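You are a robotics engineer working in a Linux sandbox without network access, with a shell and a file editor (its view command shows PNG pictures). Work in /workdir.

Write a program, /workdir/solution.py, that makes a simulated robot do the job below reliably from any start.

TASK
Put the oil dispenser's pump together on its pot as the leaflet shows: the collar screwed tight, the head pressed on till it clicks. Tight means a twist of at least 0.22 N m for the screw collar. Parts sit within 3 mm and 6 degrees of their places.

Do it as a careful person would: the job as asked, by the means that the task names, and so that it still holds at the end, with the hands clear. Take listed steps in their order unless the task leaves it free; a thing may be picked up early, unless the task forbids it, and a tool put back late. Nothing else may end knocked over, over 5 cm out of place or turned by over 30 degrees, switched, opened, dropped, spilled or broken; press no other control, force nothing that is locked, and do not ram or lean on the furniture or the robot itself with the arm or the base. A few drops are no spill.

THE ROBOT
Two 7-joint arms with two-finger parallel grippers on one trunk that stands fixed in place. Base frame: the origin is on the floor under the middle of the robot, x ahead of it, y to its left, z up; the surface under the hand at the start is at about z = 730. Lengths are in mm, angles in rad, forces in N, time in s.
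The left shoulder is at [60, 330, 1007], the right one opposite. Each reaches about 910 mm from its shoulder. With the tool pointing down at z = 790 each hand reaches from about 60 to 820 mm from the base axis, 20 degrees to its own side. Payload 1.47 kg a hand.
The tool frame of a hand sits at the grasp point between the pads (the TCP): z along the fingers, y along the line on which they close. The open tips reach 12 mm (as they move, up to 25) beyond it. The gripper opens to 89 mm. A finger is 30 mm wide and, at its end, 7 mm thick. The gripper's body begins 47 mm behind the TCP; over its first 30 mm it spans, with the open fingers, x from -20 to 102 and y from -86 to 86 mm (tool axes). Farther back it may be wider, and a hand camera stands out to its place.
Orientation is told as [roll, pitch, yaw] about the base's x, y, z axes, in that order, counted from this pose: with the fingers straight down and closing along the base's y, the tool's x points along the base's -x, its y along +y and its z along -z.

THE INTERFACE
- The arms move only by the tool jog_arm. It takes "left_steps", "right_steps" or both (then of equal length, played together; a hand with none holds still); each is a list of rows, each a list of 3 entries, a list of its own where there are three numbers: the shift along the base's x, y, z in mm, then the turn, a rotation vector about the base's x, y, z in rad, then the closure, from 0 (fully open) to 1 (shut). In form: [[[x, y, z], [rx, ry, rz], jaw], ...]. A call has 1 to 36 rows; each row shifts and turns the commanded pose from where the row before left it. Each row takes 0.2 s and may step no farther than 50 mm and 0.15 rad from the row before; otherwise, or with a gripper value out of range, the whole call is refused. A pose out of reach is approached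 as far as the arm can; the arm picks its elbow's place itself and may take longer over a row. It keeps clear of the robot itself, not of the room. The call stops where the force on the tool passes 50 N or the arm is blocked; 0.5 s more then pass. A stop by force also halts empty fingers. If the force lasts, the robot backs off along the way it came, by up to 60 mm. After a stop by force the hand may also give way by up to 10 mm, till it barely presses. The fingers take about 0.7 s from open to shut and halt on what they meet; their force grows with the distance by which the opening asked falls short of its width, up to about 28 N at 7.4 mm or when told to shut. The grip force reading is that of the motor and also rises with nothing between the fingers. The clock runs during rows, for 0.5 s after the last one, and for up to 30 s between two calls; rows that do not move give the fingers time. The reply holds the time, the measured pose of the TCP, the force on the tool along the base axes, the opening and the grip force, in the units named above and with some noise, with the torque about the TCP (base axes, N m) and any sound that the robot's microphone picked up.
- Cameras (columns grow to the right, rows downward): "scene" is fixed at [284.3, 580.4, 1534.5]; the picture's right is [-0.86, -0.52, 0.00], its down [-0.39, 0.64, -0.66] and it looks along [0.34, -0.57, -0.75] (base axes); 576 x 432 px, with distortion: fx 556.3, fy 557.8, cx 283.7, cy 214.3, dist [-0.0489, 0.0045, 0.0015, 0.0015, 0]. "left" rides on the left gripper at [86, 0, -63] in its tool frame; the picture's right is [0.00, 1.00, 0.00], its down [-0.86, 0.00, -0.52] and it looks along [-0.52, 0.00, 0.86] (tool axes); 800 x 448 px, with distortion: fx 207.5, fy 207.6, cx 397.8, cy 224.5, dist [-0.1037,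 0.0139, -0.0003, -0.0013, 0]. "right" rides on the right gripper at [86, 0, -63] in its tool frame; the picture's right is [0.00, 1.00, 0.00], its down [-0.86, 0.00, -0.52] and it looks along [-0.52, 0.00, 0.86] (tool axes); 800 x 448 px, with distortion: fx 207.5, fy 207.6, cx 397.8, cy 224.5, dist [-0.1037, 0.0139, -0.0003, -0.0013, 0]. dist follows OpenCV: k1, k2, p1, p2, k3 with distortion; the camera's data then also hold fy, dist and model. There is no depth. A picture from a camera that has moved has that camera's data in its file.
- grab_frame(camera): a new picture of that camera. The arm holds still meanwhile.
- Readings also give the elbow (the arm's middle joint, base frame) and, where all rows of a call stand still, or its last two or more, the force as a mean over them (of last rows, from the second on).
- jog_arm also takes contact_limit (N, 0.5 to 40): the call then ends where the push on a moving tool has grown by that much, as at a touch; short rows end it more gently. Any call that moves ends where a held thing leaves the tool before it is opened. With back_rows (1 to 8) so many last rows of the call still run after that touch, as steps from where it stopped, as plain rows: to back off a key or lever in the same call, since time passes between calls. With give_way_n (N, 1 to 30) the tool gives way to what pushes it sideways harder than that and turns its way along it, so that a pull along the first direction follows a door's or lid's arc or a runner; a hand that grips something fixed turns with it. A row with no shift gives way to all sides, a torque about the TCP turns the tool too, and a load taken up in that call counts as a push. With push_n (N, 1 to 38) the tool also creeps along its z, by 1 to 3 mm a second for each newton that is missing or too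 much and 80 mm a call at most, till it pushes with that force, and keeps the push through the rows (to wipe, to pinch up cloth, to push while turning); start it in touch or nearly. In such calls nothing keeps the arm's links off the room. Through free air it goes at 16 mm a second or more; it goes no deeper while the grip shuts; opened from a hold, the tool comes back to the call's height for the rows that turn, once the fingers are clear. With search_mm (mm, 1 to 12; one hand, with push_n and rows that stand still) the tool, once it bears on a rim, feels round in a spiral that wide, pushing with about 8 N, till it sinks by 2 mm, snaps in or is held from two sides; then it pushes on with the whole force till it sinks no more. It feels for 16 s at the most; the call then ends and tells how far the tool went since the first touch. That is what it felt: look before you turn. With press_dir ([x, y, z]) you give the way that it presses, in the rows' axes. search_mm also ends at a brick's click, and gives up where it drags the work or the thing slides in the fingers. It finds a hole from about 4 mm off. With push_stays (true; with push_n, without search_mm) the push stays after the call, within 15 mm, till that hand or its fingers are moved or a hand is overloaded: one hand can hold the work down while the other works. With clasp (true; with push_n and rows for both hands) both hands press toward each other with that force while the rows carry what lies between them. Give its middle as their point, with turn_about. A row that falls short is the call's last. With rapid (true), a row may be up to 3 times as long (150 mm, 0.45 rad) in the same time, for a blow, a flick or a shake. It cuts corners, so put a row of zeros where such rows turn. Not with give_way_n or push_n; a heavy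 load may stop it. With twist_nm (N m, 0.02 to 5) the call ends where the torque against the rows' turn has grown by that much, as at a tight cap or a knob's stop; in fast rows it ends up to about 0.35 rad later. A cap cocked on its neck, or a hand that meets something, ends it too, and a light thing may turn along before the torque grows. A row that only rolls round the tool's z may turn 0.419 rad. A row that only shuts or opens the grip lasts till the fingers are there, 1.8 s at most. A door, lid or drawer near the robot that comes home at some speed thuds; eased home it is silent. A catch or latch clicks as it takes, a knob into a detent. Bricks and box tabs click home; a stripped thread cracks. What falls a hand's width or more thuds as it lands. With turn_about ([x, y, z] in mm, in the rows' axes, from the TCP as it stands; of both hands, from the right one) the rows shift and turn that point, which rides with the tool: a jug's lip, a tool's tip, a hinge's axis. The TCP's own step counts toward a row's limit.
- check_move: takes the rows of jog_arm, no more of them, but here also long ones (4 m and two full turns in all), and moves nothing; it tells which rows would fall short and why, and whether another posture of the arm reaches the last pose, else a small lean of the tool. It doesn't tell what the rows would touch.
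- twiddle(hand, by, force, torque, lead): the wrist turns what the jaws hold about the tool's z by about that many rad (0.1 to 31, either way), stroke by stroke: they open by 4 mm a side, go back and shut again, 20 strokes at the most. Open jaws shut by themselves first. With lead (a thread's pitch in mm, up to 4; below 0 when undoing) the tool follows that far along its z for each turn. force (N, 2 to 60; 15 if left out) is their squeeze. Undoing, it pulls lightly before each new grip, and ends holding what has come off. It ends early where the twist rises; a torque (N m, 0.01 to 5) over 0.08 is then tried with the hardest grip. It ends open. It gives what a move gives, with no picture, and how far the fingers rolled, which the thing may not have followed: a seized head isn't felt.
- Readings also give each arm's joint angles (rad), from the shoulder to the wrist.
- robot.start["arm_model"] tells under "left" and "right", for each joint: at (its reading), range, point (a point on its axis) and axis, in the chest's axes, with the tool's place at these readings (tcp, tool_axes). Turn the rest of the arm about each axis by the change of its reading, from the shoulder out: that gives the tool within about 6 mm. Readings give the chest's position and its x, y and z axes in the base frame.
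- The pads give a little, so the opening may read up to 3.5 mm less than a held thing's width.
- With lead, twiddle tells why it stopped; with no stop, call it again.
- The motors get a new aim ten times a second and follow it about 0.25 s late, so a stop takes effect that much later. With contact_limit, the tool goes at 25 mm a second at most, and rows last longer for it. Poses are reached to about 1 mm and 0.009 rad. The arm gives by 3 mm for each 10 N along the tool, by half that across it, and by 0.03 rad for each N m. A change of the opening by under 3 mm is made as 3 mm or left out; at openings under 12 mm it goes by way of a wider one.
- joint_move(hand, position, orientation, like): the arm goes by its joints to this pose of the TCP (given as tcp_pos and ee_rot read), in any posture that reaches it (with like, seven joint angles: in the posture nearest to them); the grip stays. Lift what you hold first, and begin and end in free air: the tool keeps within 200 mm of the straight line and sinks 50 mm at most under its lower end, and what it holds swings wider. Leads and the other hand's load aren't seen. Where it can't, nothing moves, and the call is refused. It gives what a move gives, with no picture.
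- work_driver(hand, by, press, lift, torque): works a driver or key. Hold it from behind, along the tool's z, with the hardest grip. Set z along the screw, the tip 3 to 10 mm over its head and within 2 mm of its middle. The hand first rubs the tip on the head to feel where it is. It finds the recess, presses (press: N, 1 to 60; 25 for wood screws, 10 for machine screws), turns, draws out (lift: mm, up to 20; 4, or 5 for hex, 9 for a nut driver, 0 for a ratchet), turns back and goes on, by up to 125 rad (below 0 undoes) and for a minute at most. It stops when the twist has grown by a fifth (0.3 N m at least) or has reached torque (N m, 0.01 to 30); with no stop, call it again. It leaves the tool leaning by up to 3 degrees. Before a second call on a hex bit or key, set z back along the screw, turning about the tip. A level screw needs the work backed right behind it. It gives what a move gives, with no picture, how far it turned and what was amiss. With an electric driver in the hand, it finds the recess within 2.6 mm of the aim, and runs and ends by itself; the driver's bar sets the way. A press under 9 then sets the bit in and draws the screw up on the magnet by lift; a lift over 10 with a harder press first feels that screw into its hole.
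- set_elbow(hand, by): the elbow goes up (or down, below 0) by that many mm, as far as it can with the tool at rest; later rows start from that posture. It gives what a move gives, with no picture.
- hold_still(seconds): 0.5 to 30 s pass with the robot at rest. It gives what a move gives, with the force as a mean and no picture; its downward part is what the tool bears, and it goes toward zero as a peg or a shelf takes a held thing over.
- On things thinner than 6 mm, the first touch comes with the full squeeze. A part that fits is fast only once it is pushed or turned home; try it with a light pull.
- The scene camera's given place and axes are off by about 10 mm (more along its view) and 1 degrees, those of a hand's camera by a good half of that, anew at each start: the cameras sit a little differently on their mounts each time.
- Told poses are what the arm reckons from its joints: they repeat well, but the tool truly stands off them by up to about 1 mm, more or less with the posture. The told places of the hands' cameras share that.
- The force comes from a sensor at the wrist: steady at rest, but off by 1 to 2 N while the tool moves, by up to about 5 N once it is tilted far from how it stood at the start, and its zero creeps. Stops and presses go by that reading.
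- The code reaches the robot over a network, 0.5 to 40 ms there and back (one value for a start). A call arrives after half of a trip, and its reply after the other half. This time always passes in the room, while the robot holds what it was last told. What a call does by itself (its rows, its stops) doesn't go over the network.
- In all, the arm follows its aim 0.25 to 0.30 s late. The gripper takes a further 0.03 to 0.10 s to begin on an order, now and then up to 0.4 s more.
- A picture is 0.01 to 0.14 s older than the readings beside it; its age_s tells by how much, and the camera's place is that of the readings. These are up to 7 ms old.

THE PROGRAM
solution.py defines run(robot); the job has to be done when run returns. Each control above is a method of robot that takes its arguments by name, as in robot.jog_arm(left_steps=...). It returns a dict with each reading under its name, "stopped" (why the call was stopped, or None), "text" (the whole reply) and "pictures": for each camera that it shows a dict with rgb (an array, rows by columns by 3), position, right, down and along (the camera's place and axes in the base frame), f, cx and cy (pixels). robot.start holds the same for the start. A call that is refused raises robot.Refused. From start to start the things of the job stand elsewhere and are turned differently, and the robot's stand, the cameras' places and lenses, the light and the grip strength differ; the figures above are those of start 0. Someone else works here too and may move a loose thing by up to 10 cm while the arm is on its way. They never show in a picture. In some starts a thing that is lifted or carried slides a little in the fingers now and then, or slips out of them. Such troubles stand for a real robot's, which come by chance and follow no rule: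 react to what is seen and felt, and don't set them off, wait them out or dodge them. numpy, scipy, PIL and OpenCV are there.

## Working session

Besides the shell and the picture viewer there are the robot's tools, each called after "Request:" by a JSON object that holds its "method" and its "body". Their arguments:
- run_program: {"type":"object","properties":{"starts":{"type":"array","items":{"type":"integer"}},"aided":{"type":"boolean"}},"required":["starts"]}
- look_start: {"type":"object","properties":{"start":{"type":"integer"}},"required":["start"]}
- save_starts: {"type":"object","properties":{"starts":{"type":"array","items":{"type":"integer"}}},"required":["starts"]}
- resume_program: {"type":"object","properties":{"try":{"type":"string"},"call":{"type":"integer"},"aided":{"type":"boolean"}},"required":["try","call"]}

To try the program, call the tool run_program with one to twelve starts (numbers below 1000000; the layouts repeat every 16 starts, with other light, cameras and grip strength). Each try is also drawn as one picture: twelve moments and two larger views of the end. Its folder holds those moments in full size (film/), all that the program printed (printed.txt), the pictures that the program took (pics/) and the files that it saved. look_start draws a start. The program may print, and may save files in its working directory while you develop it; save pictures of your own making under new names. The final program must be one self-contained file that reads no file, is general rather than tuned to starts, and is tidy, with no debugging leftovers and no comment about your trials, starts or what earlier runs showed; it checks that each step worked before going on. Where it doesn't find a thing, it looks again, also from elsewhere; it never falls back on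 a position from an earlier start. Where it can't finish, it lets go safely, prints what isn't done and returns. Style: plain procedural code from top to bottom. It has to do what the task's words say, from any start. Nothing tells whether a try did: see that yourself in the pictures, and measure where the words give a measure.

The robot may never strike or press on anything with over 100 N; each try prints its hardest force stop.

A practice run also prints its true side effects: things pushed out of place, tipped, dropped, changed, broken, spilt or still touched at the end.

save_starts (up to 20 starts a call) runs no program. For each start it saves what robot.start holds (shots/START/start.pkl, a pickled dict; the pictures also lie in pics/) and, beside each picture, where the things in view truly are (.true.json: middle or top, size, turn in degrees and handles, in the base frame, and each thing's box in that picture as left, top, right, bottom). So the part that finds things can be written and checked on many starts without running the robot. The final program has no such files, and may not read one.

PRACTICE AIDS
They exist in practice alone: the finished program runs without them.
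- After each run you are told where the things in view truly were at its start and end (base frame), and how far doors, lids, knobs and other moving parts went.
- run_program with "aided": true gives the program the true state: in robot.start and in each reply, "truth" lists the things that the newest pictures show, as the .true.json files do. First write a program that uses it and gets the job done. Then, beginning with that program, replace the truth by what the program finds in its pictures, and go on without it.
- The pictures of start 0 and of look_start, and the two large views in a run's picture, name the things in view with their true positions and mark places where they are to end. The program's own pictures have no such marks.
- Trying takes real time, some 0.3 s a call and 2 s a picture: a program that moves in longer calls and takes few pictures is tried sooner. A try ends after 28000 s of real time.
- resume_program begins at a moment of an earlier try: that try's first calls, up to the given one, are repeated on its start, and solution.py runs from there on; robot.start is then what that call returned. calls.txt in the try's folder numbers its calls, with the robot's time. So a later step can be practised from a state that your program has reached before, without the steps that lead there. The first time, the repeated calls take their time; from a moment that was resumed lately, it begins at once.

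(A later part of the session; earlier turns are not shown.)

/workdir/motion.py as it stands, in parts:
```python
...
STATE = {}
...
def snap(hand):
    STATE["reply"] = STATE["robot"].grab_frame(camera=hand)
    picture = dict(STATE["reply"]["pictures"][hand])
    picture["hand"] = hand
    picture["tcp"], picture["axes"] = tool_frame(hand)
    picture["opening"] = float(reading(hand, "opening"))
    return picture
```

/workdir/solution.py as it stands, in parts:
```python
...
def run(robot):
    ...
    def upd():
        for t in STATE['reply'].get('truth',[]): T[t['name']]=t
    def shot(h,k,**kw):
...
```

Request:
{"method": "run_program", "body": {"starts": [4,16,19,22,23,25,28,29], "aided": true}}

```text
start 4: the program crashed; ended at 6 s after 4 calls; force stops 0; side effects: none; picture: runs/015_start4/film.png
truly, at the start (base frame, mm): dispenser pot middle [438.0, -51.0, 784.0], turned 105.0 degrees; neck seal middle [740.0, -147.0, 736.0], turned -71.0 degrees; pump barrel middle [641.0, 153.0, 785.0], turned 55.0 degrees; valve ball middle [625.0, -239.0, 737.0], turned 94.0 degrees; pump spring middle [644.0, -171.0, 755.0], turned -68.0 degrees; pump plunger middle [640.0, 60.0, 773.0], turned -96.0 degrees; screw collar middle [581.0, -41.0, 748.0], turned -83.0 degrees; pump head middle [656.0, -362.0, 743.0], turned 86.0 degrees; drying block middle [640.0, 60.0, 743.0], turned -96.0 degrees; ball rest middle [546.0, -180.0, 734.0], turned 90.0 degrees; small coconut oil bottle middle [456.0, 537.0, 788.0], turned -110.0 degrees; small coconut oil bottle middle [536.0, 537.0, 788.0], turned -90.0 degrees
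truly, at the end (base frame, mm): dispenser pot middle [438.0, -51.0, 784.0], turned 105.0 degrees; neck seal middle [740.0, -147.0, 736.0], turned -71.0 degrees; pump barrel middle [641.0, 153.0, 785.0], turned 55.0 degrees; valve ball middle [625.0, -239.0, 737.0], turned 94.0 degrees; pump spring middle [644.0, -171.0, 755.0], turned -68.0 degrees; pump plunger middle [640.0, 60.0, 773.0], turned -96.0 degrees; screw collar middle [581.0, -41.0, 748.0], turned -83.0 degrees; pump head middle [656.0, -362.0, 743.0], turned 86.0 degrees; small coconut oil bottle middle [456.0, 537.0, 788.0], turned -110.0 degrees; small coconut oil bottle middle [536.0, 537.0, 788.0], turned -90.0 degrees; green price rail middle [556.0, 608.0, 756.0], turned 0.0 degrees; drying block middle [640.0, 60.0, 743.0], turned -96.0 degrees; new mesh middle [586.0, -480.0, 761.0], turned 90.0 degrees; thumb nut middle [536.0, -540.0, 738.0], turned 90.0 degrees; strainer cover middle [656.0, -430.0, 777.0], turned 90.0 degrees; sign board middle [556.0, 650.0, 769.0], turned 0.0 degrees
Traceback (most recent call last):
  File "solution.py", line 18, in run
    p=[x,s*y,945]; mv(h,p,max(0.25,-s*bearing(h,p))); shot(h,'survey')
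                                                      ~~~~^^^^^^^^^^^^
  File "solution.py", line 10, in shot
    p=snap(h); upd(); p.update(kw); p['T']=dict(T); out[k].append(p)
  File "/workdir/motion.py", line 101, in snap
    picture["tcp"], picture["axes"] = tool_frame(hand)
                                      ~~~~~~~~~~^^^^^^
  File "/workdir/motion.py", line 51, in tool_frame
    turn = Rotation.from_euler("xyz", reading(hand, "ee_rot")).as_matrix()
                                      ~~~~~~~^^^^^^^^^^^^^^^^
  File "/workdir/motion.py", line 47, in reading
    return np.array(STATE["reply"][hand + "_" + name])
                    ~~~~~~~~~~~~~~^^^^^^^^^^^^^^^^^^^
KeyError: 'left_ee_rot'

start 16: the program crashed; ended at 7 s after 4 calls; force stops 0; side effects: none; picture: runs/015_start16/film.png
truly, at the start (base frame, mm): dispenser pot middle [560.0, 92.0, 784.0], turned -96.0 degrees; neck seal middle [414.0, 129.0, 736.0], turned -118.0 degrees; pump barrel middle [700.0, 90.0, 785.0], turned 73.0 degrees; valve ball middle [709.0, -4.0, 737.0], turned 124.0 degrees; pump spring middle [392.0, 13.0, 755.0], turned 52.0 degrees; pump plunger middle [589.0, 270.0, 773.0], turned -104.0 degrees; screw collar middle [598.0, -47.0, 748.0], turned -77.0 degrees; pump head middle [453.0, -125.0, 743.0], turned 19.0 degrees; drying block middle [589.0, 270.0, 743.0], turned -104.0 degrees; ball rest middle [496.0, -30.0, 734.0], turned 90.0 degrees; strainer cover middle [606.0, -280.0, 777.0], turned 90.0 degrees; new mesh middle [536.0, -330.0, 761.0], turned 90.0 degrees
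truly, at the end (base frame, mm): dispenser pot middle [560.0, 92.0, 784.0], turned -96.0 degrees; neck seal middle [414.0, 129.0, 736.0], turned -118.0 degrees; pump barrel middle [700.0, 90.0, 785.0], turned 73.0 degrees; valve ball middle [709.0, -4.0, 737.0], turned 124.0 degrees; pump spring middle [392.0, 13.0, 755.0], turned 52.0 degrees; pump plunger middle [589.0, 270.0, 773.0], turned -104.0 degrees; screw collar middle [598.0, -47.0, 748.0], turned -77.0 degrees; pump head middle [453.0, -125.0, 743.0], turned 19.0 degrees; drying block middle [589.0, 270.0, 743.0], turned -104.0 degrees; thumb nut middle [486.0, -390.0, 738.0], turned 90.0 degrees; new mesh middle [536.0, -330.0, 761.0], turned 90.0 degrees; strainer cover middle [606.0, -280.0, 777.0], turned 90.0 degrees; ball rest middle [496.0, -30.0, 734.0], turned 90.0 degrees; small coconut oil bottle middle [406.0, 687.0, 788.0], turned -110.0 degrees; small coconut oil bottle middle [486.0, 687.0, 788.0], turned -90.0 degrees
Traceback (most recent call last):
  File "solution.py", line 18, in run
    p=[x,s*y,945]; mv(h,p,max(0.25,-s*bearing(h,p))); shot(h,'survey')
                                                      ~~~~^^^^^^^^^^^^
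  File "solution.py", line 10, in shot
    p=snap(h); upd(); p.update(kw); p['T']=dict(T); out[k].append(p)
  File "/workdir/motion.py", line 101, in snap
    picture["tcp"], picture["axes"] = tool_frame(hand)
                                      ~~~~~~~~~~^^^^^^
  File "/workdir/motion.py", line 51, in tool_frame
    turn = Rotation.from_euler("xyz", reading(hand, "ee_rot")).as_matrix()
                                      ~~~~~~~^^^^^^^^^^^^^^^^
  File "/workdir/motion.py", line 47, in reading
    return np.array(STATE["reply"][hand + "_" + name])
                    ~~~~~~~~~~~~~~^^^^^^^^^^^^^^^^^^^
KeyError: 'left_ee_rot'

start 19: the program crashed; ended at 7 s after 4 calls; force stops 0; side effects: none; picture: runs/015_start19/film.png
truly, at the start (base frame, mm): dispenser pot middle [636.0, 43.0, 784.0], turned 2.0 degrees; neck seal middle [439.0, -202.0, 736.0], turned -21.0 degrees; pump barrel middle [598.0, 277.0, 785.0], turned 70.0 degrees; valve ball middle [613.0, -72.0, 737.0], turned -104.0 degrees; pump spring middle [687.0, 245.0, 755.0], turned -157.0 degrees; pump plunger middle [649.0, 179.0, 773.0], turned -91.0 degrees; screw collar middle [485.0, 102.0, 748.0], turned -151.0 degrees; pump head middle [380.0, 10.0, 743.0], turned -128.0 degrees; ball rest middle [546.0, -80.0, 734.0], turned 90.0 degrees; drying block middle [649.0, 179.0, 743.0], turned -91.0 degrees
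truly, at the end (base frame, mm): dispenser pot middle [636.0, 43.0, 784.0], turned 2.0 degrees; neck seal middle [439.0, -202.0, 736.0], turned -21.0 degrees; pump barrel middle [598.0, 277.0, 785.0], turned 70.0 degrees; valve ball middle [613.0, -72.0, 737.0], turned -104.0 degrees; pump spring middle [687.0, 245.0, 755.0], turned -157.0 degrees; pump plunger middle [649.0, 179.0, 773.0], turned -91.0 degrees; screw collar middle [485.0, 102.0, 748.0], turned -151.0 degrees; pump head middle [380.0, 10.0, 743.0], turned -128.0 degrees; drying block middle [649.0, 179.0, 743.0], turned -91.0 degrees; thumb nut middle [536.0, -440.0, 738.0], turned 90.0 degrees; small coconut oil bottle middle [456.0, 637.0, 788.0], turned -110.0 degrees; new mesh middle [586.0, -380.0, 761.0], turned 90.0 degrees; small coconut oil bottle middle [536.0, 637.0, 788.0], turned -90.0 degrees; strainer cover middle [656.0, -330.0, 777.0], turned 90.0 degrees; small coconut oil bottle middle [616.0, 637.0, 788.0], turned -70.0 degrees
Traceback (most recent call last):
  File "solution.py", line 18, in run
    p=[x,s*y,945]; mv(h,p,max(0.25,-s*bearing(h,p))); shot(h,'survey')
                                                      ~~~~^^^^^^^^^^^^
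  File "solution.py", line 10, in shot
    p=snap(h); upd(); p.update(kw); p['T']=dict(T); out[k].append(p)
  File "/workdir/motion.py", line 101, in snap
    picture["tcp"], picture["axes"] = tool_frame(hand)
                                      ~~~~~~~~~~^^^^^^
  File "/workdir/motion.py", line 51, in tool_frame
    turn = Rotation.from_euler("xyz", reading(hand, "ee_rot")).as_matrix()
                                      ~~~~~~~^^^^^^^^^^^^^^^^
  File "/workdir/motion.py", line 47, in reading
    return np.array(STATE["reply"][hand + "_" + name])
                    ~~~~~~~~~~~~~~^^^^^^^^^^^^^^^^^^^
KeyError: 'left_ee_rot'

start 22: the program crashed; ended at 6 s after 4 calls; force stops 0; side effects: none; picture: runs/015_start22/film.png
truly, at the start (base frame, mm): dispenser pot middle [523.0, 42.0, 784.0], turned -81.0 degrees; neck seal middle [399.0, -35.0, 736.0], turned -99.0 degrees; pump barrel middle [734.0, 171.0, 785.0], turned 136.0 degrees; pump spring middle [656.0, 82.0, 755.0], turned 24.0 degrees; pump plunger middle [565.0, 227.0, 773.0], turned -116.0 degrees; screw collar middle [639.0, -127.0, 748.0], turned -90.0 degrees; pump head middle [702.0, -131.0, 743.0], turned -7.0 degrees; ball rest middle [546.0, -80.0, 734.0], turned 90.0 degrees; strainer cover middle [656.0, -330.0, 777.0], turned 90.0 degrees; new mesh middle [586.0, -380.0, 761.0], turned 90.0 degrees; drying block middle [565.0, 227.0, 743.0], turned -116.0 degrees; thumb nut middle [536.0, -440.0, 738.0], turned 90.0 degrees; clogged mesh middle [736.0, -330.0, 761.0], turned 90.0 degrees
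truly, at the end (base frame, mm): dispenser pot middle [523.0, 42.0, 784.0], turned -81.0 degrees; neck seal middle [399.0, -35.0, 736.0], turned -99.0 degrees; pump barrel middle [734.0, 171.0, 785.0], turned 136.0 degrees; valve ball middle [621.0, -233.0, 737.0], turned -128.0 degrees; pump spring middle [656.0, 82.0, 755.0], turned 24.0 degrees; pump plunger middle [565.0, 227.0, 773.0], turned -116.0 degrees; screw collar middle [639.0, -127.0, 748.0], turned -90.0 degrees; pump head middle [702.0, -131.0, 743.0], turned -7.0 degrees; drying block middle [565.0, 227.0, 743.0], turned -116.0 degrees; thumb nut middle [536.0, -440.0, 738.0], turned 90.0 degrees; small coconut oil bottle middle [456.0, 637.0, 788.0], turned -110.0 degrees; new mesh middle [586.0, -380.0, 761.0], turned 90.0 degrees; small coconut oil bottle middle [536.0, 637.0, 788.0], turned -90.0 degrees; strainer cover middle [656.0, -330.0, 777.0], turned 90.0 degrees; small coconut oil bottle middle [616.0, 637.0, 788.0], turned -70.0 degrees
Traceback (most recent call last):
  File "solution.py", line 18, in run
    p=[x,s*y,945]; mv(h,p,max(0.25,-s*bearing(h,p))); shot(h,'survey')
                                                      ~~~~^^^^^^^^^^^^
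  File "solution.py", line 10, in shot
    p=snap(h); upd(); p.update(kw); p['T']=dict(T); out[k].append(p)
  File "/workdir/motion.py", line 101, in snap
    picture["tcp"], picture["axes"] = tool_frame(hand)
                                      ~~~~~~~~~~^^^^^^
  File "/workdir/motion.py", line 51, in tool_frame
    turn = Rotation.from_euler("xyz", reading(hand, "ee_rot")).as_matrix()
                                      ~~~~~~~^^^^^^^^^^^^^^^^
  File "/workdir/motion.py", line 47, in reading
    return np.array(STATE["reply"][hand + "_" + name])
                    ~~~~~~~~~~~~~~^^^^^^^^^^^^^^^^^^^
KeyError: 'left_ee_rot'

start 23: the program crashed; ended at 7 s after 4 calls; force stops 0; side effects: none; picture: runs/015_start23/film.png
truly, at the start (base frame, mm): dispenser pot middle [554.0, -95.0, 784.0], turned -100.0 degrees; neck seal middle [483.0, -369.0, 736.0], turned 172.0 degrees; pump barrel middle [445.0, 22.0, 785.0], turned -174.0 degrees; valve ball middle [444.0, -74.0, 737.0], turned -67.0 degrees; pump spring middle [662.0, -75.0, 755.0], turned 69.0 degrees; pump plunger middle [613.0, 50.0, 773.0], turned -94.0 degrees; screw collar middle [682.0, -137.0, 748.0], turned -21.0 degrees; pump head middle [356.0, -268.0, 743.0], turned -21.0 degrees; ball rest middle [496.0, -230.0, 734.0], turned 90.0 degrees; drying block middle [613.0, 50.0, 743.0], turned -94.0 degrees; small coconut oil bottle middle [406.0, 487.0, 788.0], turned -110.0 degrees; small coconut oil bottle middle [486.0, 487.0, 788.0], turned -90.0 degrees; strainer cover middle [606.0, -480.0, 777.0], turned 90.0 degrees
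truly, at the end (base frame, mm): dispenser pot middle [554.0, -95.0, 784.0], turned -100.0 degrees; neck seal middle [483.0, -369.0, 736.0], turned 172.0 degrees; pump barrel middle [445.0, 22.0, 785.0], turned -174.0 degrees; valve ball middle [444.0, -74.0, 737.0], turned -67.0 degrees; pump spring middle [662.0, -75.0, 755.0], turned 69.0 degrees; pump plunger middle [613.0, 50.0, 773.0], turned -94.0 degrees; screw collar middle [682.0, -137.0, 748.0], turned -21.0 degrees; pump head middle [356.0, -268.0, 743.0], turned -21.0 degrees; small coconut oil bottle middle [406.0, 487.0, 788.0], turned -110.0 degrees; small coconut oil bottle middle [486.0, 487.0, 788.0], turned -90.0 degrees; small coconut oil bottle middle [566.0, 487.0, 788.0], turned -70.0 degrees; green price rail middle [506.0, 558.0, 756.0], turned 0.0 degrees; sign board middle [506.0, 600.0, 769.0], turned 0.0 degrees; board holder middle [506.0, 600.0, 742.0], turned -90.0 degrees; drying block middle [613.0, 50.0, 743.0], turned -94.0 degrees; new mesh middle [536.0, -530.0, 761.0], turned 90.0 degrees
Traceback (most recent call last):
  File "solution.py", line 18, in run
    p=[x,s*y,945]; mv(h,p,max(0.25,-s*bearing(h,p))); shot(h,'survey')
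                                                      ~~~~^^^^^^^^^^^^
  File "solution.py", line 10, in shot
    p=snap(h); upd(); p.update(kw); p['T']=dict(T); out[k].append(p)
  File "/workdir/motion.py", line 101, in snap
    picture["tcp"], picture["axes"] = tool_frame(hand)
                                      ~~~~~~~~~~^^^^^^
  File "/workdir/motion.py", line 51, in tool_frame
    turn = Rotation.from_euler("xyz", reading(hand, "ee_rot")).as_matrix()
                                      ~~~~~~~^^^^^^^^^^^^^^^^
  File "/workdir/motion.py", line 47, in reading
    return np.array(STATE["reply"][hand + "_" + name])
                    ~~~~~~~~~~~~~~^^^^^^^^^^^^^^^^^^^
KeyError: 'left_ee_rot'

start 25: the program crashed; ended at 6 s after 4 calls; force stops 0; side effects: none; picture: runs/015_start25/film.png
truly, at the start (base frame, mm): dispenser pot middle [636.0, -83.0, 784.0], turned -93.0 degrees; neck seal middle [459.0, -134.0, 736.0], turned 154.0 degrees; pump barrel middle [577.0, 118.0, 785.0], turned -118.0 degrees; pump spring middle [639.0, -222.0, 755.0], turned 166.0 degrees; pump plunger middle [633.0, 33.0, 773.0], turned -90.0 degrees; screw collar middle [460.0, 31.0, 748.0], turned 93.0 degrees; pump head middle [787.0, -358.0, 743.0], turned 109.0 degrees; ball rest middle [546.0, -230.0, 734.0], turned 90.0 degrees; strainer cover middle [656.0, -480.0, 777.0], turned 90.0 degrees; new mesh middle [586.0, -530.0, 761.0], turned 90.0 degrees
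truly, at the end (base frame, mm): dispenser pot middle [636.0, -83.0, 784.0], turned -93.0 degrees; neck seal middle [459.0, -134.0, 736.0], turned 154.0 degrees; pump barrel middle [577.0, 118.0, 785.0], turned -118.0 degrees; valve ball middle [735.0, -137.0, 737.0], turned 16.0 degrees; pump spring middle [639.0, -222.0, 755.0], turned 166.0 degrees; pump plunger middle [633.0, 33.0, 773.0], turned -90.0 degrees; screw collar middle [460.0, 31.0, 748.0], turned 93.0 degrees; pump head middle [787.0, -358.0, 743.0], turned 109.0 degrees; small coconut oil bottle middle [456.0, 487.0, 788.0], turned -110.0 degrees; small coconut oil bottle middle [536.0, 487.0, 788.0], turned -90.0 degrees; small coconut oil bottle middle [616.0, 487.0, 788.0], turned -70.0 degrees; green price rail middle [556.0, 558.0, 756.0], turned 0.0 degrees; sign board middle [556.0, 600.0, 769.0], turned 0.0 degrees; board holder middle [556.0, 600.0, 742.0], turned -90.0 degrees; drying block middle [633.0, 33.0, 743.0], turned -90.0 degrees; ball rest middle [546.0, -230.0, 734.0], turned 90.0 degrees
Traceback (most recent call last):
  File "solution.py", line 18, in run
    p=[x,s*y,945]; mv(h,p,max(0.25,-s*bearing(h,p))); shot(h,'survey')
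                                                      ~~~~^^^^^^^^^^^^
  File "solution.py", line 10, in shot
    p=snap(h); upd(); p.update(kw); p['T']=dict(T); out[k].append(p)
  File "/workdir/motion.py", line 101, in snap
    picture["tcp"], picture["axes"] = tool_frame(hand)
                                      ~~~~~~~~~~^^^^^^
  File "/workdir/motion.py", line 51, in tool_frame
    turn = Rotation.from_euler("xyz", reading(hand, "ee_rot")).as_matrix()
                                      ~~~~~~~^^^^^^^^^^^^^^^^
  File "/workdir/motion.py", line 47, in reading
    return np.array(STATE["reply"][hand + "_" + name])
                    ~~~~~~~~~~~~~~^^^^^^^^^^^^^^^^^^^
KeyError: 'left_ee_rot'

start 28: the program crashed; ended at 7 s after 4 calls; force stops 0; side effects: none; picture: runs/015_start28/film.png
truly, at the start (base frame, mm): dispenser pot middle [552.0, -6.0, 784.0], turned -93.0 degrees; neck seal middle [402.0, -54.0, 736.0], turned -36.0 degrees; pump barrel middle [410.0, 111.0, 785.0], turned -100.0 degrees; valve ball middle [737.0, -22.0, 737.0], turned 50.0 degrees; pump spring middle [665.0, 6.0, 755.0], turned -122.0 degrees; pump plunger middle [616.0, 121.0, 773.0], turned -84.0 degrees; screw collar middle [513.0, -244.0, 748.0], turned -1.0 degrees; pump head middle [708.0, -189.0, 743.0], turned -27.0 degrees; ball rest middle [496.0, -130.0, 734.0], turned 90.0 degrees; drying block middle [616.0, 121.0, 743.0], turned -84.0 degrees; strainer cover middle [606.0, -380.0, 777.0], turned 90.0 degrees; new mesh middle [536.0, -430.0, 761.0], turned 90.0 degrees; thumb nut middle [486.0, -490.0, 738.0], turned 90.0 degrees; clogged mesh middle [686.0, -380.0, 761.0], turned 90.0 degrees
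truly, at the end (base frame, mm): dispenser pot middle [552.0, -6.0, 784.0], turned -93.0 degrees; neck seal middle [402.0, -54.0, 736.0], turned -36.0 degrees; pump barrel middle [410.0, 111.0, 785.0], turned -100.0 degrees; valve ball middle [737.0, -22.0, 737.0], turned 50.0 degrees; pump spring middle [665.0, 6.0, 755.0], turned -122.0 degrees; pump plunger middle [616.0, 121.0, 773.0], turned -84.0 degrees; screw collar middle [513.0, -244.0, 748.0], turned -1.0 degrees; pump head middle [708.0, -189.0, 743.0], turned -27.0 degrees; small coconut oil bottle middle [406.0, 587.0, 788.0], turned -110.0 degrees; small coconut oil bottle middle [486.0, 587.0, 788.0], turned -90.0 degrees; drying block middle [616.0, 121.0, 743.0], turned -84.0 degrees; new mesh middle [536.0, -430.0, 761.0], turned 90.0 degrees; thumb nut middle [486.0, -490.0, 738.0], turned 90.0 degrees; small coconut oil bottle middle [566.0, 587.0, 788.0], turned -70.0 degrees; strainer cover middle [606.0, -380.0, 777.0], turned 90.0 degrees; green price rail middle [506.0, 658.0, 756.0], turned 0.0 degrees
Traceback (most recent call last):
  File "solution.py", line 18, in run
    p=[x,s*y,945]; mv(h,p,max(0.25,-s*bearing(h,p))); shot(h,'survey')
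                                                      ~~~~^^^^^^^^^^^^
  File "solution.py", line 10, in shot
    p=snap(h); upd(); p.update(kw); p['T']=dict(T); out[k].append(p)
  File "/workdir/motion.py", line 101, in snap
    picture["tcp"], picture["axes"] = tool_frame(hand)
                                      ~~~~~~~~~~^^^^^^
  File "/workdir/motion.py", line 51, in tool_frame
    turn = Rotation.from_euler("xyz", reading(hand, "ee_rot")).as_matrix()
                                      ~~~~~~~^^^^^^^^^^^^^^^^
  File "/workdir/motion.py", line 47, in reading
    return np.array(STATE["reply"][hand + "_" + name])
                    ~~~~~~~~~~~~~~^^^^^^^^^^^^^^^^^^^
KeyError: 'left_ee_rot'

start 29: the program crashed; ended at 6 s after 4 calls; force stops 0; side effects: none; picture: runs/015_start29/film.png
truly, at the start (base frame, mm): dispenser pot middle [485.0, -45.0, 784.0], turned -80.0 degrees; neck seal middle [424.0, -202.0, 736.0], turned -63.0 degrees; pump barrel middle [648.0, 161.0, 785.0], turned 5.0 degrees; valve ball middle [574.0, -290.0, 737.0], turned 108.0 degrees; pump spring middle [682.0, 41.0, 755.0], turned 168.0 degrees; pump plunger middle [636.0, 90.0, 773.0], turned -90.0 degrees; screw collar middle [664.0, -200.0, 748.0], turned -163.0 degrees; pump head middle [715.0, -58.0, 743.0], turned 40.0 degrees; ball rest middle [546.0, -180.0, 734.0], turned 90.0 degrees; strainer cover middle [656.0, -430.0, 777.0], turned 90.0 degrees; new mesh middle [586.0, -480.0, 761.0], turned 90.0 degrees; thumb nut middle [536.0, -540.0, 738.0], turned 90.0 degrees; drying block middle [636.0, 90.0, 743.0], turned -90.0 degrees; clogged mesh middle [736.0, -430.0, 761.0], turned 90.0 degrees; small coconut oil bottle middle [456.0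, 537.0, 788.0], turned -110.0 degrees; mesh retainer middle [706.0, -520.0, 737.0], turned 90.0 degrees
truly, at the end (base frame, mm): dispenser pot middle [485.0, -45.0, 784.0], turned -80.0 degrees; neck seal middle [424.0, -202.0, 736.0], turned -63.0 degrees; pump barrel middle [648.0, 161.0, 785.0], turned 5.0 degrees; valve ball middle [574.0, -290.0, 737.0], turned 108.0 degrees; pump spring middle [682.0, 41.0, 755.0], turned 168.0 degrees; pump plunger middle [636.0, 90.0, 773.0], turned -90.0 degrees; screw collar middle [664.0, -200.0, 748.0], turned -163.0 degrees; pump head middle [715.0, -58.0, 743.0], turned 40.0 degrees; small coconut oil bottle middle [456.0, 537.0, 788.0], turned -110.0 degrees; small coconut oil bottle middle [536.0, 537.0, 788.0], turned -90.0 degrees; drying block middle [636.0, 90.0, 743.0], turned -90.0 degrees; green price rail middle [556.0, 608.0, 756.0], turned 0.0 degrees; new mesh middle [586.0, -480.0, 761.0], turned 90.0 degrees; thumb nut middle [536.0, -540.0, 738.0], turned 90.0 degrees; strainer cover middle [656.0, -430.0, 777.0], turned 90.0 degrees; sign board middle [556.0, 650.0, 769.0], turned 0.0 degrees
Traceback (most recent call last):
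  File "solution.py", line 18, in run
    p=[x,s*y,945]; mv(h,p,max(0.25,-s*bearing(h,p))); shot(h,'survey')
                                                      ~~~~^^^^^^^^^^^^
  File "solution.py", line 10, in shot
    p=snap(h); upd(); p.update(kw); p['T']=dict(T); out[k].append(p)
  File "/workdir/motion.py", line 101, in snap
    picture["tcp"], picture["axes"] = tool_frame(hand)
                                      ~~~~~~~~~~^^^^^^
  File "/workdir/motion.py", line 51, in tool_frame
    turn = Rotation.from_euler("xyz", reading(hand, "ee_rot")).as_matrix()
                                      ~~~~~~~^^^^^^^^^^^^^^^^
  File "/workdir/motion.py", line 47, in reading
    return np.array(STATE["reply"][hand + "_" + name])
                    ~~~~~~~~~~~~~~^^^^^^^^^^^^^^^^^^^
KeyError: 'left_ee_rot'
```

```bash
cd /workdir; python3 - <<'E'
s=open('motion.py').read()
s=s.replace('''    STATE["reply"] = STATE["robot"].grab_frame(camera=hand)
    picture = dict(STATE["reply"]["pictures"][hand])
''','''    STATE["frame"] = STATE["robot"].grab_frame(camera=hand)
    picture = dict(STATE["frame"]["pictures"][hand])
''')
open('motion.py','w').write(s)
s=open('solution.py').read()
s=s.replace("STATE['reply'].get('truth',[])","STATE.get('frame',robot.start).get('truth',[])")
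open('solution.py','w').write(s)
E
```

```text
(no output)
```

Request:
{"method": "run_program", "body": {"starts": [4], "aided": true}}

```text
start 4: the program ran to its end; ended at 122 s after 94 calls; force stops 0; side effects: none; picture: runs/016_start4/film.png
truly, at the start (base frame, mm): dispenser pot middle [438.0, -51.0, 784.0], turned 105.0 degrees; neck seal middle [740.0, -147.0, 736.0], turned -71.0 degrees; pump barrel middle [641.0, 153.0, 785.0], turned 55.0 degrees; valve ball middle [625.0, -239.0, 737.0], turned 94.0 degrees; pump spring middle [644.0, -171.0, 755.0], turned -68.0 degrees; pump plunger middle [640.0, 60.0, 773.0], turned -96.0 degrees; screw collar middle [581.0, -41.0, 748.0], turned -83.0 degrees; pump head middle [656.0, -362.0, 743.0], turned 86.0 degrees; drying block middle [640.0, 60.0, 743.0], turned -96.0 degrees; ball rest middle [546.0, -180.0, 734.0], turned 90.0 degrees; small coconut oil bottle middle [456.0, 537.0, 788.0], turned -110.0 degrees; small coconut oil bottle middle [536.0, 537.0, 788.0], turned -90.0 degrees
truly, at the end (base frame, mm): dispenser pot middle [438.0, -51.0, 784.0], turned 105.0 degrees; neck seal middle [740.0, -147.0, 736.0], turned -71.0 degrees; pump barrel middle [641.0, 153.0, 785.0], turned 55.0 degrees; valve ball middle [625.0, -239.0, 737.0], turned 94.0 degrees; pump spring middle [644.0, -171.0, 755.0], turned -68.0 degrees; pump plunger middle [640.0, 60.0, 773.0], turned -96.0 degrees; screw collar middle [581.0, -41.0, 748.0], turned -83.0 degrees; pump head middle [656.0, -362.0, 743.0], turned 86.0 degrees; small coconut oil bottle middle [536.0, 537.0, 788.0], turned -90.0 degrees; new mesh middle [586.0, -480.0, 761.0], turned 90.0 degrees; thumb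 nut middle [536.0, -540.0, 738.0], turned 90.0 degrees; strainer cover middle [656.0, -430.0, 777.0], turned 90.0 degrees; small coconut oil bottle middle [616.0, 537.0, 788.0], turned -70.0 degrees; ball rest middle [546.0, -180.0, 734.0], turned 90.0 degrees; green price rail middle [556.0, 608.0, 756.0], turned 0.0 degrees
```

Request:
{"method": "run_program", "body": {"starts": [16,19,22,23,25,28,29], "aided": true}}

```text
start 16: the program ran to its end; ended at 120 s after 94 calls; force stops 0; side effects: none; picture: runs/017_start16/film.png
truly, at the start (base frame, mm): dispenser pot middle [560.0, 92.0, 784.0], turned -96.0 degrees; neck seal middle [414.0, 129.0, 736.0], turned -118.0 degrees; pump barrel middle [700.0, 90.0, 785.0], turned 73.0 degrees; valve ball middle [709.0, -4.0, 737.0], turned 124.0 degrees; pump spring middle [392.0, 13.0, 755.0], turned 52.0 degrees; pump plunger middle [589.0, 270.0, 773.0], turned -104.0 degrees; screw collar middle [598.0, -47.0, 748.0], turned -77.0 degrees; pump head middle [453.0, -125.0, 743.0], turned 19.0 degrees; drying block middle [589.0, 270.0, 743.0], turned -104.0 degrees; ball rest middle [496.0, -30.0, 734.0], turned 90.0 degrees; strainer cover middle [606.0, -280.0, 777.0], turned 90.0 degrees; new mesh middle [536.0, -330.0, 761.0], turned 90.0 degrees
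truly, at the end (base frame, mm): dispenser pot middle [560.0, 92.0, 784.0], turned -96.0 degrees; neck seal middle [414.0, 129.0, 736.0], turned -118.0 degrees; pump barrel middle [700.0, 90.0, 785.0], turned 73.0 degrees; valve ball middle [709.0, -4.0, 737.0], turned 124.0 degrees; pump spring middle [392.0, 13.0, 755.0], turned 52.0 degrees; pump plunger middle [589.0, 270.0, 773.0], turned -104.0 degrees; screw collar middle [598.0, -47.0, 748.0], turned -77.0 degrees; pump head middle [453.0, -125.0, 743.0], turned 19.0 degrees; thumb nut middle [486.0, -390.0, 738.0], turned 90.0 degrees; new mesh middle [536.0, -330.0, 761.0], turned 90.0 degrees; strainer cover middle [606.0, -280.0, 777.0], turned 90.0 degrees; drying block middle [589.0, 270.0, 743.0], turned -104.0 degrees; small coconut oil bottle middle [406.0, 687.0, 788.0], turned -110.0 degrees; small coconut oil bottle middle [486.0, 687.0, 788.0], turned -90.0 degrees

start 19: the program ran to its end; ended at 122 s after 94 calls; force stops 0; side effects: none; picture: runs/017_start19/film.png
truly, at the start (base frame, mm): dispenser pot middle [636.0, 43.0, 784.0], turned 2.0 degrees; neck seal middle [439.0, -202.0, 736.0], turned -21.0 degrees; pump barrel middle [598.0, 277.0, 785.0], turned 70.0 degrees; valve ball middle [613.0, -72.0, 737.0], turned -104.0 degrees; pump spring middle [687.0, 245.0, 755.0], turned -157.0 degrees; pump plunger middle [649.0, 179.0, 773.0], turned -91.0 degrees; screw collar middle [485.0, 102.0, 748.0], turned -151.0 degrees; pump head middle [380.0, 10.0, 743.0], turned -128.0 degrees; ball rest middle [546.0, -80.0, 734.0], turned 90.0 degrees; drying block middle [649.0, 179.0, 743.0], turned -91.0 degrees
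truly, at the end (base frame, mm): dispenser pot middle [636.0, 43.0, 784.0], turned 2.0 degrees; neck seal middle [439.0, -202.0, 736.0], turned -21.0 degrees; pump barrel middle [598.0, 277.0, 785.0], turned 70.0 degrees; valve ball middle [613.0, -72.0, 737.0], turned -104.0 degrees; pump spring middle [687.0, 245.0, 755.0], turned -157.0 degrees; pump plunger middle [649.0, 179.0, 773.0], turned -91.0 degrees; screw collar middle [485.0, 102.0, 748.0], turned -151.0 degrees; pump head middle [380.0, 10.0, 743.0], turned -128.0 degrees; thumb nut middle [536.0, -440.0, 738.0], turned 90.0 degrees; new mesh middle [586.0, -380.0, 761.0], turned 90.0 degrees; small coconut oil bottle middle [456.0, 637.0, 788.0], turned -110.0 degrees; strainer cover middle [656.0, -330.0, 777.0], turned 90.0 degrees; small coconut oil bottle middle [536.0, 637.0, 788.0], turned -90.0 degrees

start 22: the program ran to its end; ended at 119 s after 94 calls; force stops 0; side effects: none; picture: runs/017_start22/film.png
truly, at the start (base frame, mm): dispenser pot middle [523.0, 42.0, 784.0], turned -81.0 degrees; neck seal middle [399.0, -35.0, 736.0], turned -99.0 degrees; pump barrel middle [734.0, 171.0, 785.0], turned 136.0 degrees; pump spring middle [656.0, 82.0, 755.0], turned 24.0 degrees; pump plunger middle [565.0, 227.0, 773.0], turned -116.0 degrees; screw collar middle [639.0, -127.0, 748.0], turned -90.0 degrees; pump head middle [702.0, -131.0, 743.0], turned -7.0 degrees; ball rest middle [546.0, -80.0, 734.0], turned 90.0 degrees; strainer cover middle [656.0, -330.0, 777.0], turned 90.0 degrees; new mesh middle [586.0, -380.0, 761.0], turned 90.0 degrees; drying block middle [565.0, 227.0, 743.0], turned -116.0 degrees; thumb nut middle [536.0, -440.0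, 738.0], turned 90.0 degrees; clogged mesh middle [736.0, -330.0, 761.0], turned 90.0 degrees
truly, at the end (base frame, mm): dispenser pot middle [523.0, 42.0, 784.0], turned -81.0 degrees; neck seal middle [399.0, -35.0, 736.0], turned -99.0 degrees; pump barrel middle [734.0, 171.0, 785.0], turned 136.0 degrees; valve ball middle [621.0, -233.0, 737.0], turned -128.0 degrees; pump spring middle [656.0, 82.0, 755.0], turned 24.0 degrees; pump plunger middle [565.0, 227.0, 773.0], turned -116.0 degrees; screw collar middle [639.0, -127.0, 748.0], turned -90.0 degrees; pump head middle [702.0, -131.0, 743.0], turned -7.0 degrees; thumb nut middle [536.0, -440.0, 738.0], turned 90.0 degrees; new mesh middle [586.0, -380.0, 761.0], turned 90.0 degrees; small coconut oil bottle middle [456.0, 637.0, 788.0], turned -110.0 degrees; drying block middle [565.0, 227.0, 743.0], turned -116.0 degrees; strainer cover middle [656.0, -330.0, 777.0], turned 90.0 degrees; small coconut oil bottle middle [536.0, 637.0, 788.0], turned -90.0 degrees

start 23: the program ran to its end; ended at 121 s after 94 calls; force stops 0; side effects: none; picture: runs/017_start23/film.png
truly, at the start (base frame, mm): dispenser pot middle [554.0, -95.0, 784.0], turned -100.0 degrees; neck seal middle [483.0, -369.0, 736.0], turned 172.0 degrees; pump barrel middle [445.0, 22.0, 785.0], turned -174.0 degrees; valve ball middle [444.0, -74.0, 737.0], turned -67.0 degrees; pump spring middle [662.0, -75.0, 755.0], turned 69.0 degrees; pump plunger middle [613.0, 50.0, 773.0], turned -94.0 degrees; screw collar middle [682.0, -137.0, 748.0], turned -21.0 degrees; pump head middle [356.0, -268.0, 743.0], turned -21.0 degrees; ball rest middle [496.0, -230.0, 734.0], turned 90.0 degrees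; drying block middle [613.0, 50.0, 743.0], turned -94.0 degrees; small coconut oil bottle middle [406.0, 487.0, 788.0], turned -110.0 degrees; small coconut oil bottle middle [486.0, 487.0, 788.0], turned -90.0 degrees; strainer cover middle [606.0, -480.0, 777.0], turned 90.0 degrees
truly, at the end (base frame, mm): dispenser pot middle [554.0, -95.0, 784.0], turned -100.0 degrees; neck seal middle [483.0, -369.0, 736.0], turned 172.0 degrees; pump barrel middle [445.0, 22.0, 785.0], turned -174.0 degrees; valve ball middle [444.0, -74.0, 737.0], turned -67.0 degrees; pump spring middle [662.0, -75.0, 755.0], turned 69.0 degrees; pump plunger middle [613.0, 50.0, 773.0], turned -94.0 degrees; screw collar middle [682.0, -137.0, 748.0], turned -21.0 degrees; pump head middle [356.0, -268.0, 743.0], turned -21.0 degrees; small coconut oil bottle middle [406.0, 487.0, 788.0], turned -110.0 degrees; small coconut oil bottle middle [566.0, 487.0, 788.0], turned -70.0 degrees; new mesh middle [536.0, -530.0, 761.0], turned 90.0 degrees; green price rail middle [506.0, 558.0, 756.0], turned 0.0 degrees; ball rest middle [496.0, -230.0, 734.0], turned 90.0 degrees; strainer cover middle [606.0, -480.0, 777.0], turned 90.0 degrees; sign board middle [506.0, 600.0, 769.0], turned 0.0 degrees; thumb nut middle [486.0, -590.0, 738.0], turned 90.0 degrees

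start 25: the program ran to its end; ended at 118 s after 94 calls; force stops 0; side effects: none; picture: runs/017_start25/film.png
truly, at the start (base frame, mm): dispenser pot middle [636.0, -83.0, 784.0], turned -93.0 degrees; neck seal middle [459.0, -134.0, 736.0], turned 154.0 degrees; pump barrel middle [577.0, 118.0, 785.0], turned -118.0 degrees; pump spring middle [639.0, -222.0, 755.0], turned 166.0 degrees; pump plunger middle [633.0, 33.0, 773.0], turned -90.0 degrees; screw collar middle [460.0, 31.0, 748.0], turned 93.0 degrees; pump head middle [787.0, -358.0, 743.0], turned 109.0 degrees; ball rest middle [546.0, -230.0, 734.0], turned 90.0 degrees; strainer cover middle [656.0, -480.0, 777.0], turned 90.0 degrees; new mesh middle [586.0, -530.0, 761.0], turned 90.0 degrees
truly, at the end (base frame, mm): dispenser pot middle [636.0, -83.0, 784.0], turned -93.0 degrees; neck seal middle [459.0, -134.0, 736.0], turned 154.0 degrees; pump barrel middle [577.0, 118.0, 785.0], turned -118.0 degrees; valve ball middle [735.0, -137.0, 737.0], turned 16.0 degrees; pump spring middle [639.0, -222.0, 755.0], turned 166.0 degrees; pump plunger middle [633.0, 33.0, 773.0], turned -90.0 degrees; screw collar middle [460.0, 31.0, 748.0], turned 93.0 degrees; pump head middle [787.0, -358.0, 743.0], turned 109.0 degrees; small coconut oil bottle middle [456.0, 487.0, 788.0], turned -110.0 degrees; small coconut oil bottle middle [536.0, 487.0, 788.0], turned -90.0 degrees; small coconut oil bottle middle [616.0, 487.0, 788.0], turned -70.0 degrees; ball rest middle [546.0, -230.0, 734.0], turned 90.0 degrees; green price rail middle [556.0, 558.0, 756.0], turned 0.0 degrees; new mesh middle [586.0, -530.0, 761.0], turned 90.0 degrees; sign board middle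 [556.0, 600.0, 769.0], turned 0.0 degrees; thumb nut middle [536.0, -590.0, 738.0], turned 90.0 degrees

start 28: the program ran to its end; ended at 118 s after 94 calls; force stops 0; side effects: none; picture: runs/017_start28/film.png
truly, at the start (base frame, mm): dispenser pot middle [552.0, -6.0, 784.0], turned -93.0 degrees; neck seal middle [402.0, -54.0, 736.0], turned -36.0 degrees; pump barrel middle [410.0, 111.0, 785.0], turned -100.0 degrees; valve ball middle [737.0, -22.0, 737.0], turned 50.0 degrees; pump spring middle [665.0, 6.0, 755.0], turned -122.0 degrees; pump plunger middle [616.0, 121.0, 773.0], turned -84.0 degrees; screw collar middle [513.0, -244.0, 748.0], turned -1.0 degrees; pump head middle [708.0, -189.0, 743.0], turned -27.0 degrees; ball rest middle [496.0, -130.0, 734.0], turned 90.0 degrees; drying block middle [616.0, 121.0, 743.0], turned -84.0 degrees; strainer cover middle [606.0, -380.0, 777.0], turned 90.0 degrees; new mesh middle [536.0, -430.0, 761.0], turned 90.0 degrees; thumb nut middle [486.0, -490.0, 738.0], turned 90.0 degrees; clogged mesh middle [686.0, -380.0, 761.0], turned 90.0 degrees
truly, at the end (base frame, mm): dispenser pot middle [552.0, -6.0, 784.0], turned -93.0 degrees; neck seal middle [402.0, -54.0, 736.0], turned -36.0 degrees; pump barrel middle [410.0, 111.0, 785.0], turned -100.0 degrees; valve ball middle [737.0, -22.0, 737.0], turned 50.0 degrees; pump spring middle [665.0, 6.0, 755.0], turned -122.0 degrees; pump plunger middle [616.0, 121.0, 773.0], turned -84.0 degrees; screw collar middle [513.0, -244.0, 748.0], turned -1.0 degrees; pump head middle [708.0, -189.0, 743.0], turned -27.0 degrees; new mesh middle [536.0, -430.0, 761.0], turned 90.0 degrees; thumb nut middle [486.0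, -490.0, 738.0], turned 90.0 degrees; small coconut oil bottle middle [486.0, 587.0, 788.0], turned -90.0 degrees; strainer cover middle [606.0, -380.0, 777.0], turned 90.0 degrees; small coconut oil bottle middle [566.0, 587.0, 788.0], turned -70.0 degrees; ball rest middle [496.0, -130.0, 734.0], turned 90.0 degrees; green price rail middle [506.0, 658.0, 756.0], turned 0.0 degrees
short right [672.85377865  -1.7450676  872.        ] 0.3 None

start 29: the program ran to its end; ended at 119 s after 94 calls; force stops 0; side effects: none; picture: runs/017_start29/film.png
truly, at the start (base frame, mm): dispenser pot middle [485.0, -45.0, 784.0], turned -80.0 degrees; neck seal middle [424.0, -202.0, 736.0], turned -63.0 degrees; pump barrel middle [648.0, 161.0, 785.0], turned 5.0 degrees; valve ball middle [574.0, -290.0, 737.0], turned 108.0 degrees; pump spring middle [682.0, 41.0, 755.0], turned 168.0 degrees; pump plunger middle [636.0, 90.0, 773.0], turned -90.0 degrees; screw collar middle [664.0, -200.0, 748.0], turned -163.0 degrees; pump head middle [715.0, -58.0, 743.0], turned 40.0 degrees; ball rest middle [546.0, -180.0, 734.0], turned 90.0 degrees; strainer cover middle [656.0, -430.0, 777.0], turned 90.0 degrees; new mesh middle [586.0, -480.0, 761.0], turned 90.0 degrees; thumb nut middle [536.0, -540.0, 738.0], turned 90.0 degrees; drying block middle [636.0, 90.0, 743.0], turned -90.0 degrees; clogged mesh middle [736.0, -430.0, 761.0], turned 90.0 degrees; small coconut oil bottle middle [456.0, 537.0, 788.0], turned -110.0 degrees; mesh retainer middle [706.0, -520.0, 737.0], turned 90.0 degrees
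truly, at the end (base frame, mm): dispenser pot middle [485.0, -45.0, 784.0], turned -80.0 degrees; neck seal middle [424.0, -202.0, 736.0], turned -63.0 degrees; pump barrel middle [648.0, 161.0, 785.0], turned 5.0 degrees; valve ball middle [574.0, -290.0, 737.0], turned 108.0 degrees; pump spring middle [682.0, 41.0, 755.0], turned 168.0 degrees; pump plunger middle [636.0, 90.0, 773.0], turned -90.0 degrees; screw collar middle [664.0, -200.0, 748.0], turned -163.0 degrees; pump head middle [715.0, -58.0, 743.0], turned 40.0 degrees; small coconut oil bottle middle [536.0, 537.0, 788.0], turned -90.0 degrees; new mesh middle [586.0, -480.0, 761.0], turned 90.0 degrees; thumb nut middle [536.0, -540.0, 738.0], turned 90.0 degrees; strainer cover middle [656.0, -430.0, 777.0], turned 90.0 degrees; small coconut oil bottle middle [616.0, 537.0, 788.0], turned -70.0 degrees; ball rest middle [546.0, -180.0, 734.0], turned 90.0 degrees; green price rail middle [556.0, 608.0, 756.0], turned 0.0 degrees
short right [683.88885078 -22.19362635 872.        ] 0.3 None
```

```bash
cd /workdir; mkdir -p data; for d in runs/016* runs/017*; do cp $d/data.pkl data/${d##*start}.pkl; done; ls data; python3 -c "
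import pickle,glob,numpy as np,cv2
ims=[]
for s in [4,16,19,22,23,25,28,29]:
    d=pickle.load(open(f'data/{s}.pkl','rb'))
    for i in (4,10):
        p=d['survey'][i]; ims.append(cv2.resize(p['rgb'][::-1,::-1],(400,224),interpolation=cv2.INTER_AREA))
    print(s,[(p['f'],p['dist'][0]) for p in (d['survey'][0],d['survey'][-1])])
cv2.imwrite('pics/m.png',np.vstack([np.hstack(ims[i:i+4]) for i in range(0,16,4)])[...,::-1])"
```

```text
16.pkl
19.pkl
22.pkl
23.pkl
25.pkl
28.pkl
29.pkl
4.pkl
4 [(207.5, np.float64(-0.1037)), (207.5, np.float64(-0.1037))]
16 [(207.5, np.float64(-0.1037)), (207.5, np.float64(-0.1037))]
19 [(207.5, np.float64(-0.1037)), (207.5, np.float64(-0.1037))]
22 [(207.5, np.float64(-0.1037)), (207.5, np.float64(-0.1037))]
23 [(207.5, np.float64(-0.1037)), (207.5, np.float64(-0.1037))]
25 [(207.5, np.float64(-0.1037)), (207.5, np.float64(-0.1037))]
28 [(207.5, np.float64(-0.1037)), (207.5, np.float64(-0.1037))]
29 [(207.5, np.float64(-0.1037)), (207.5, np.float64(-0.1037))]
```

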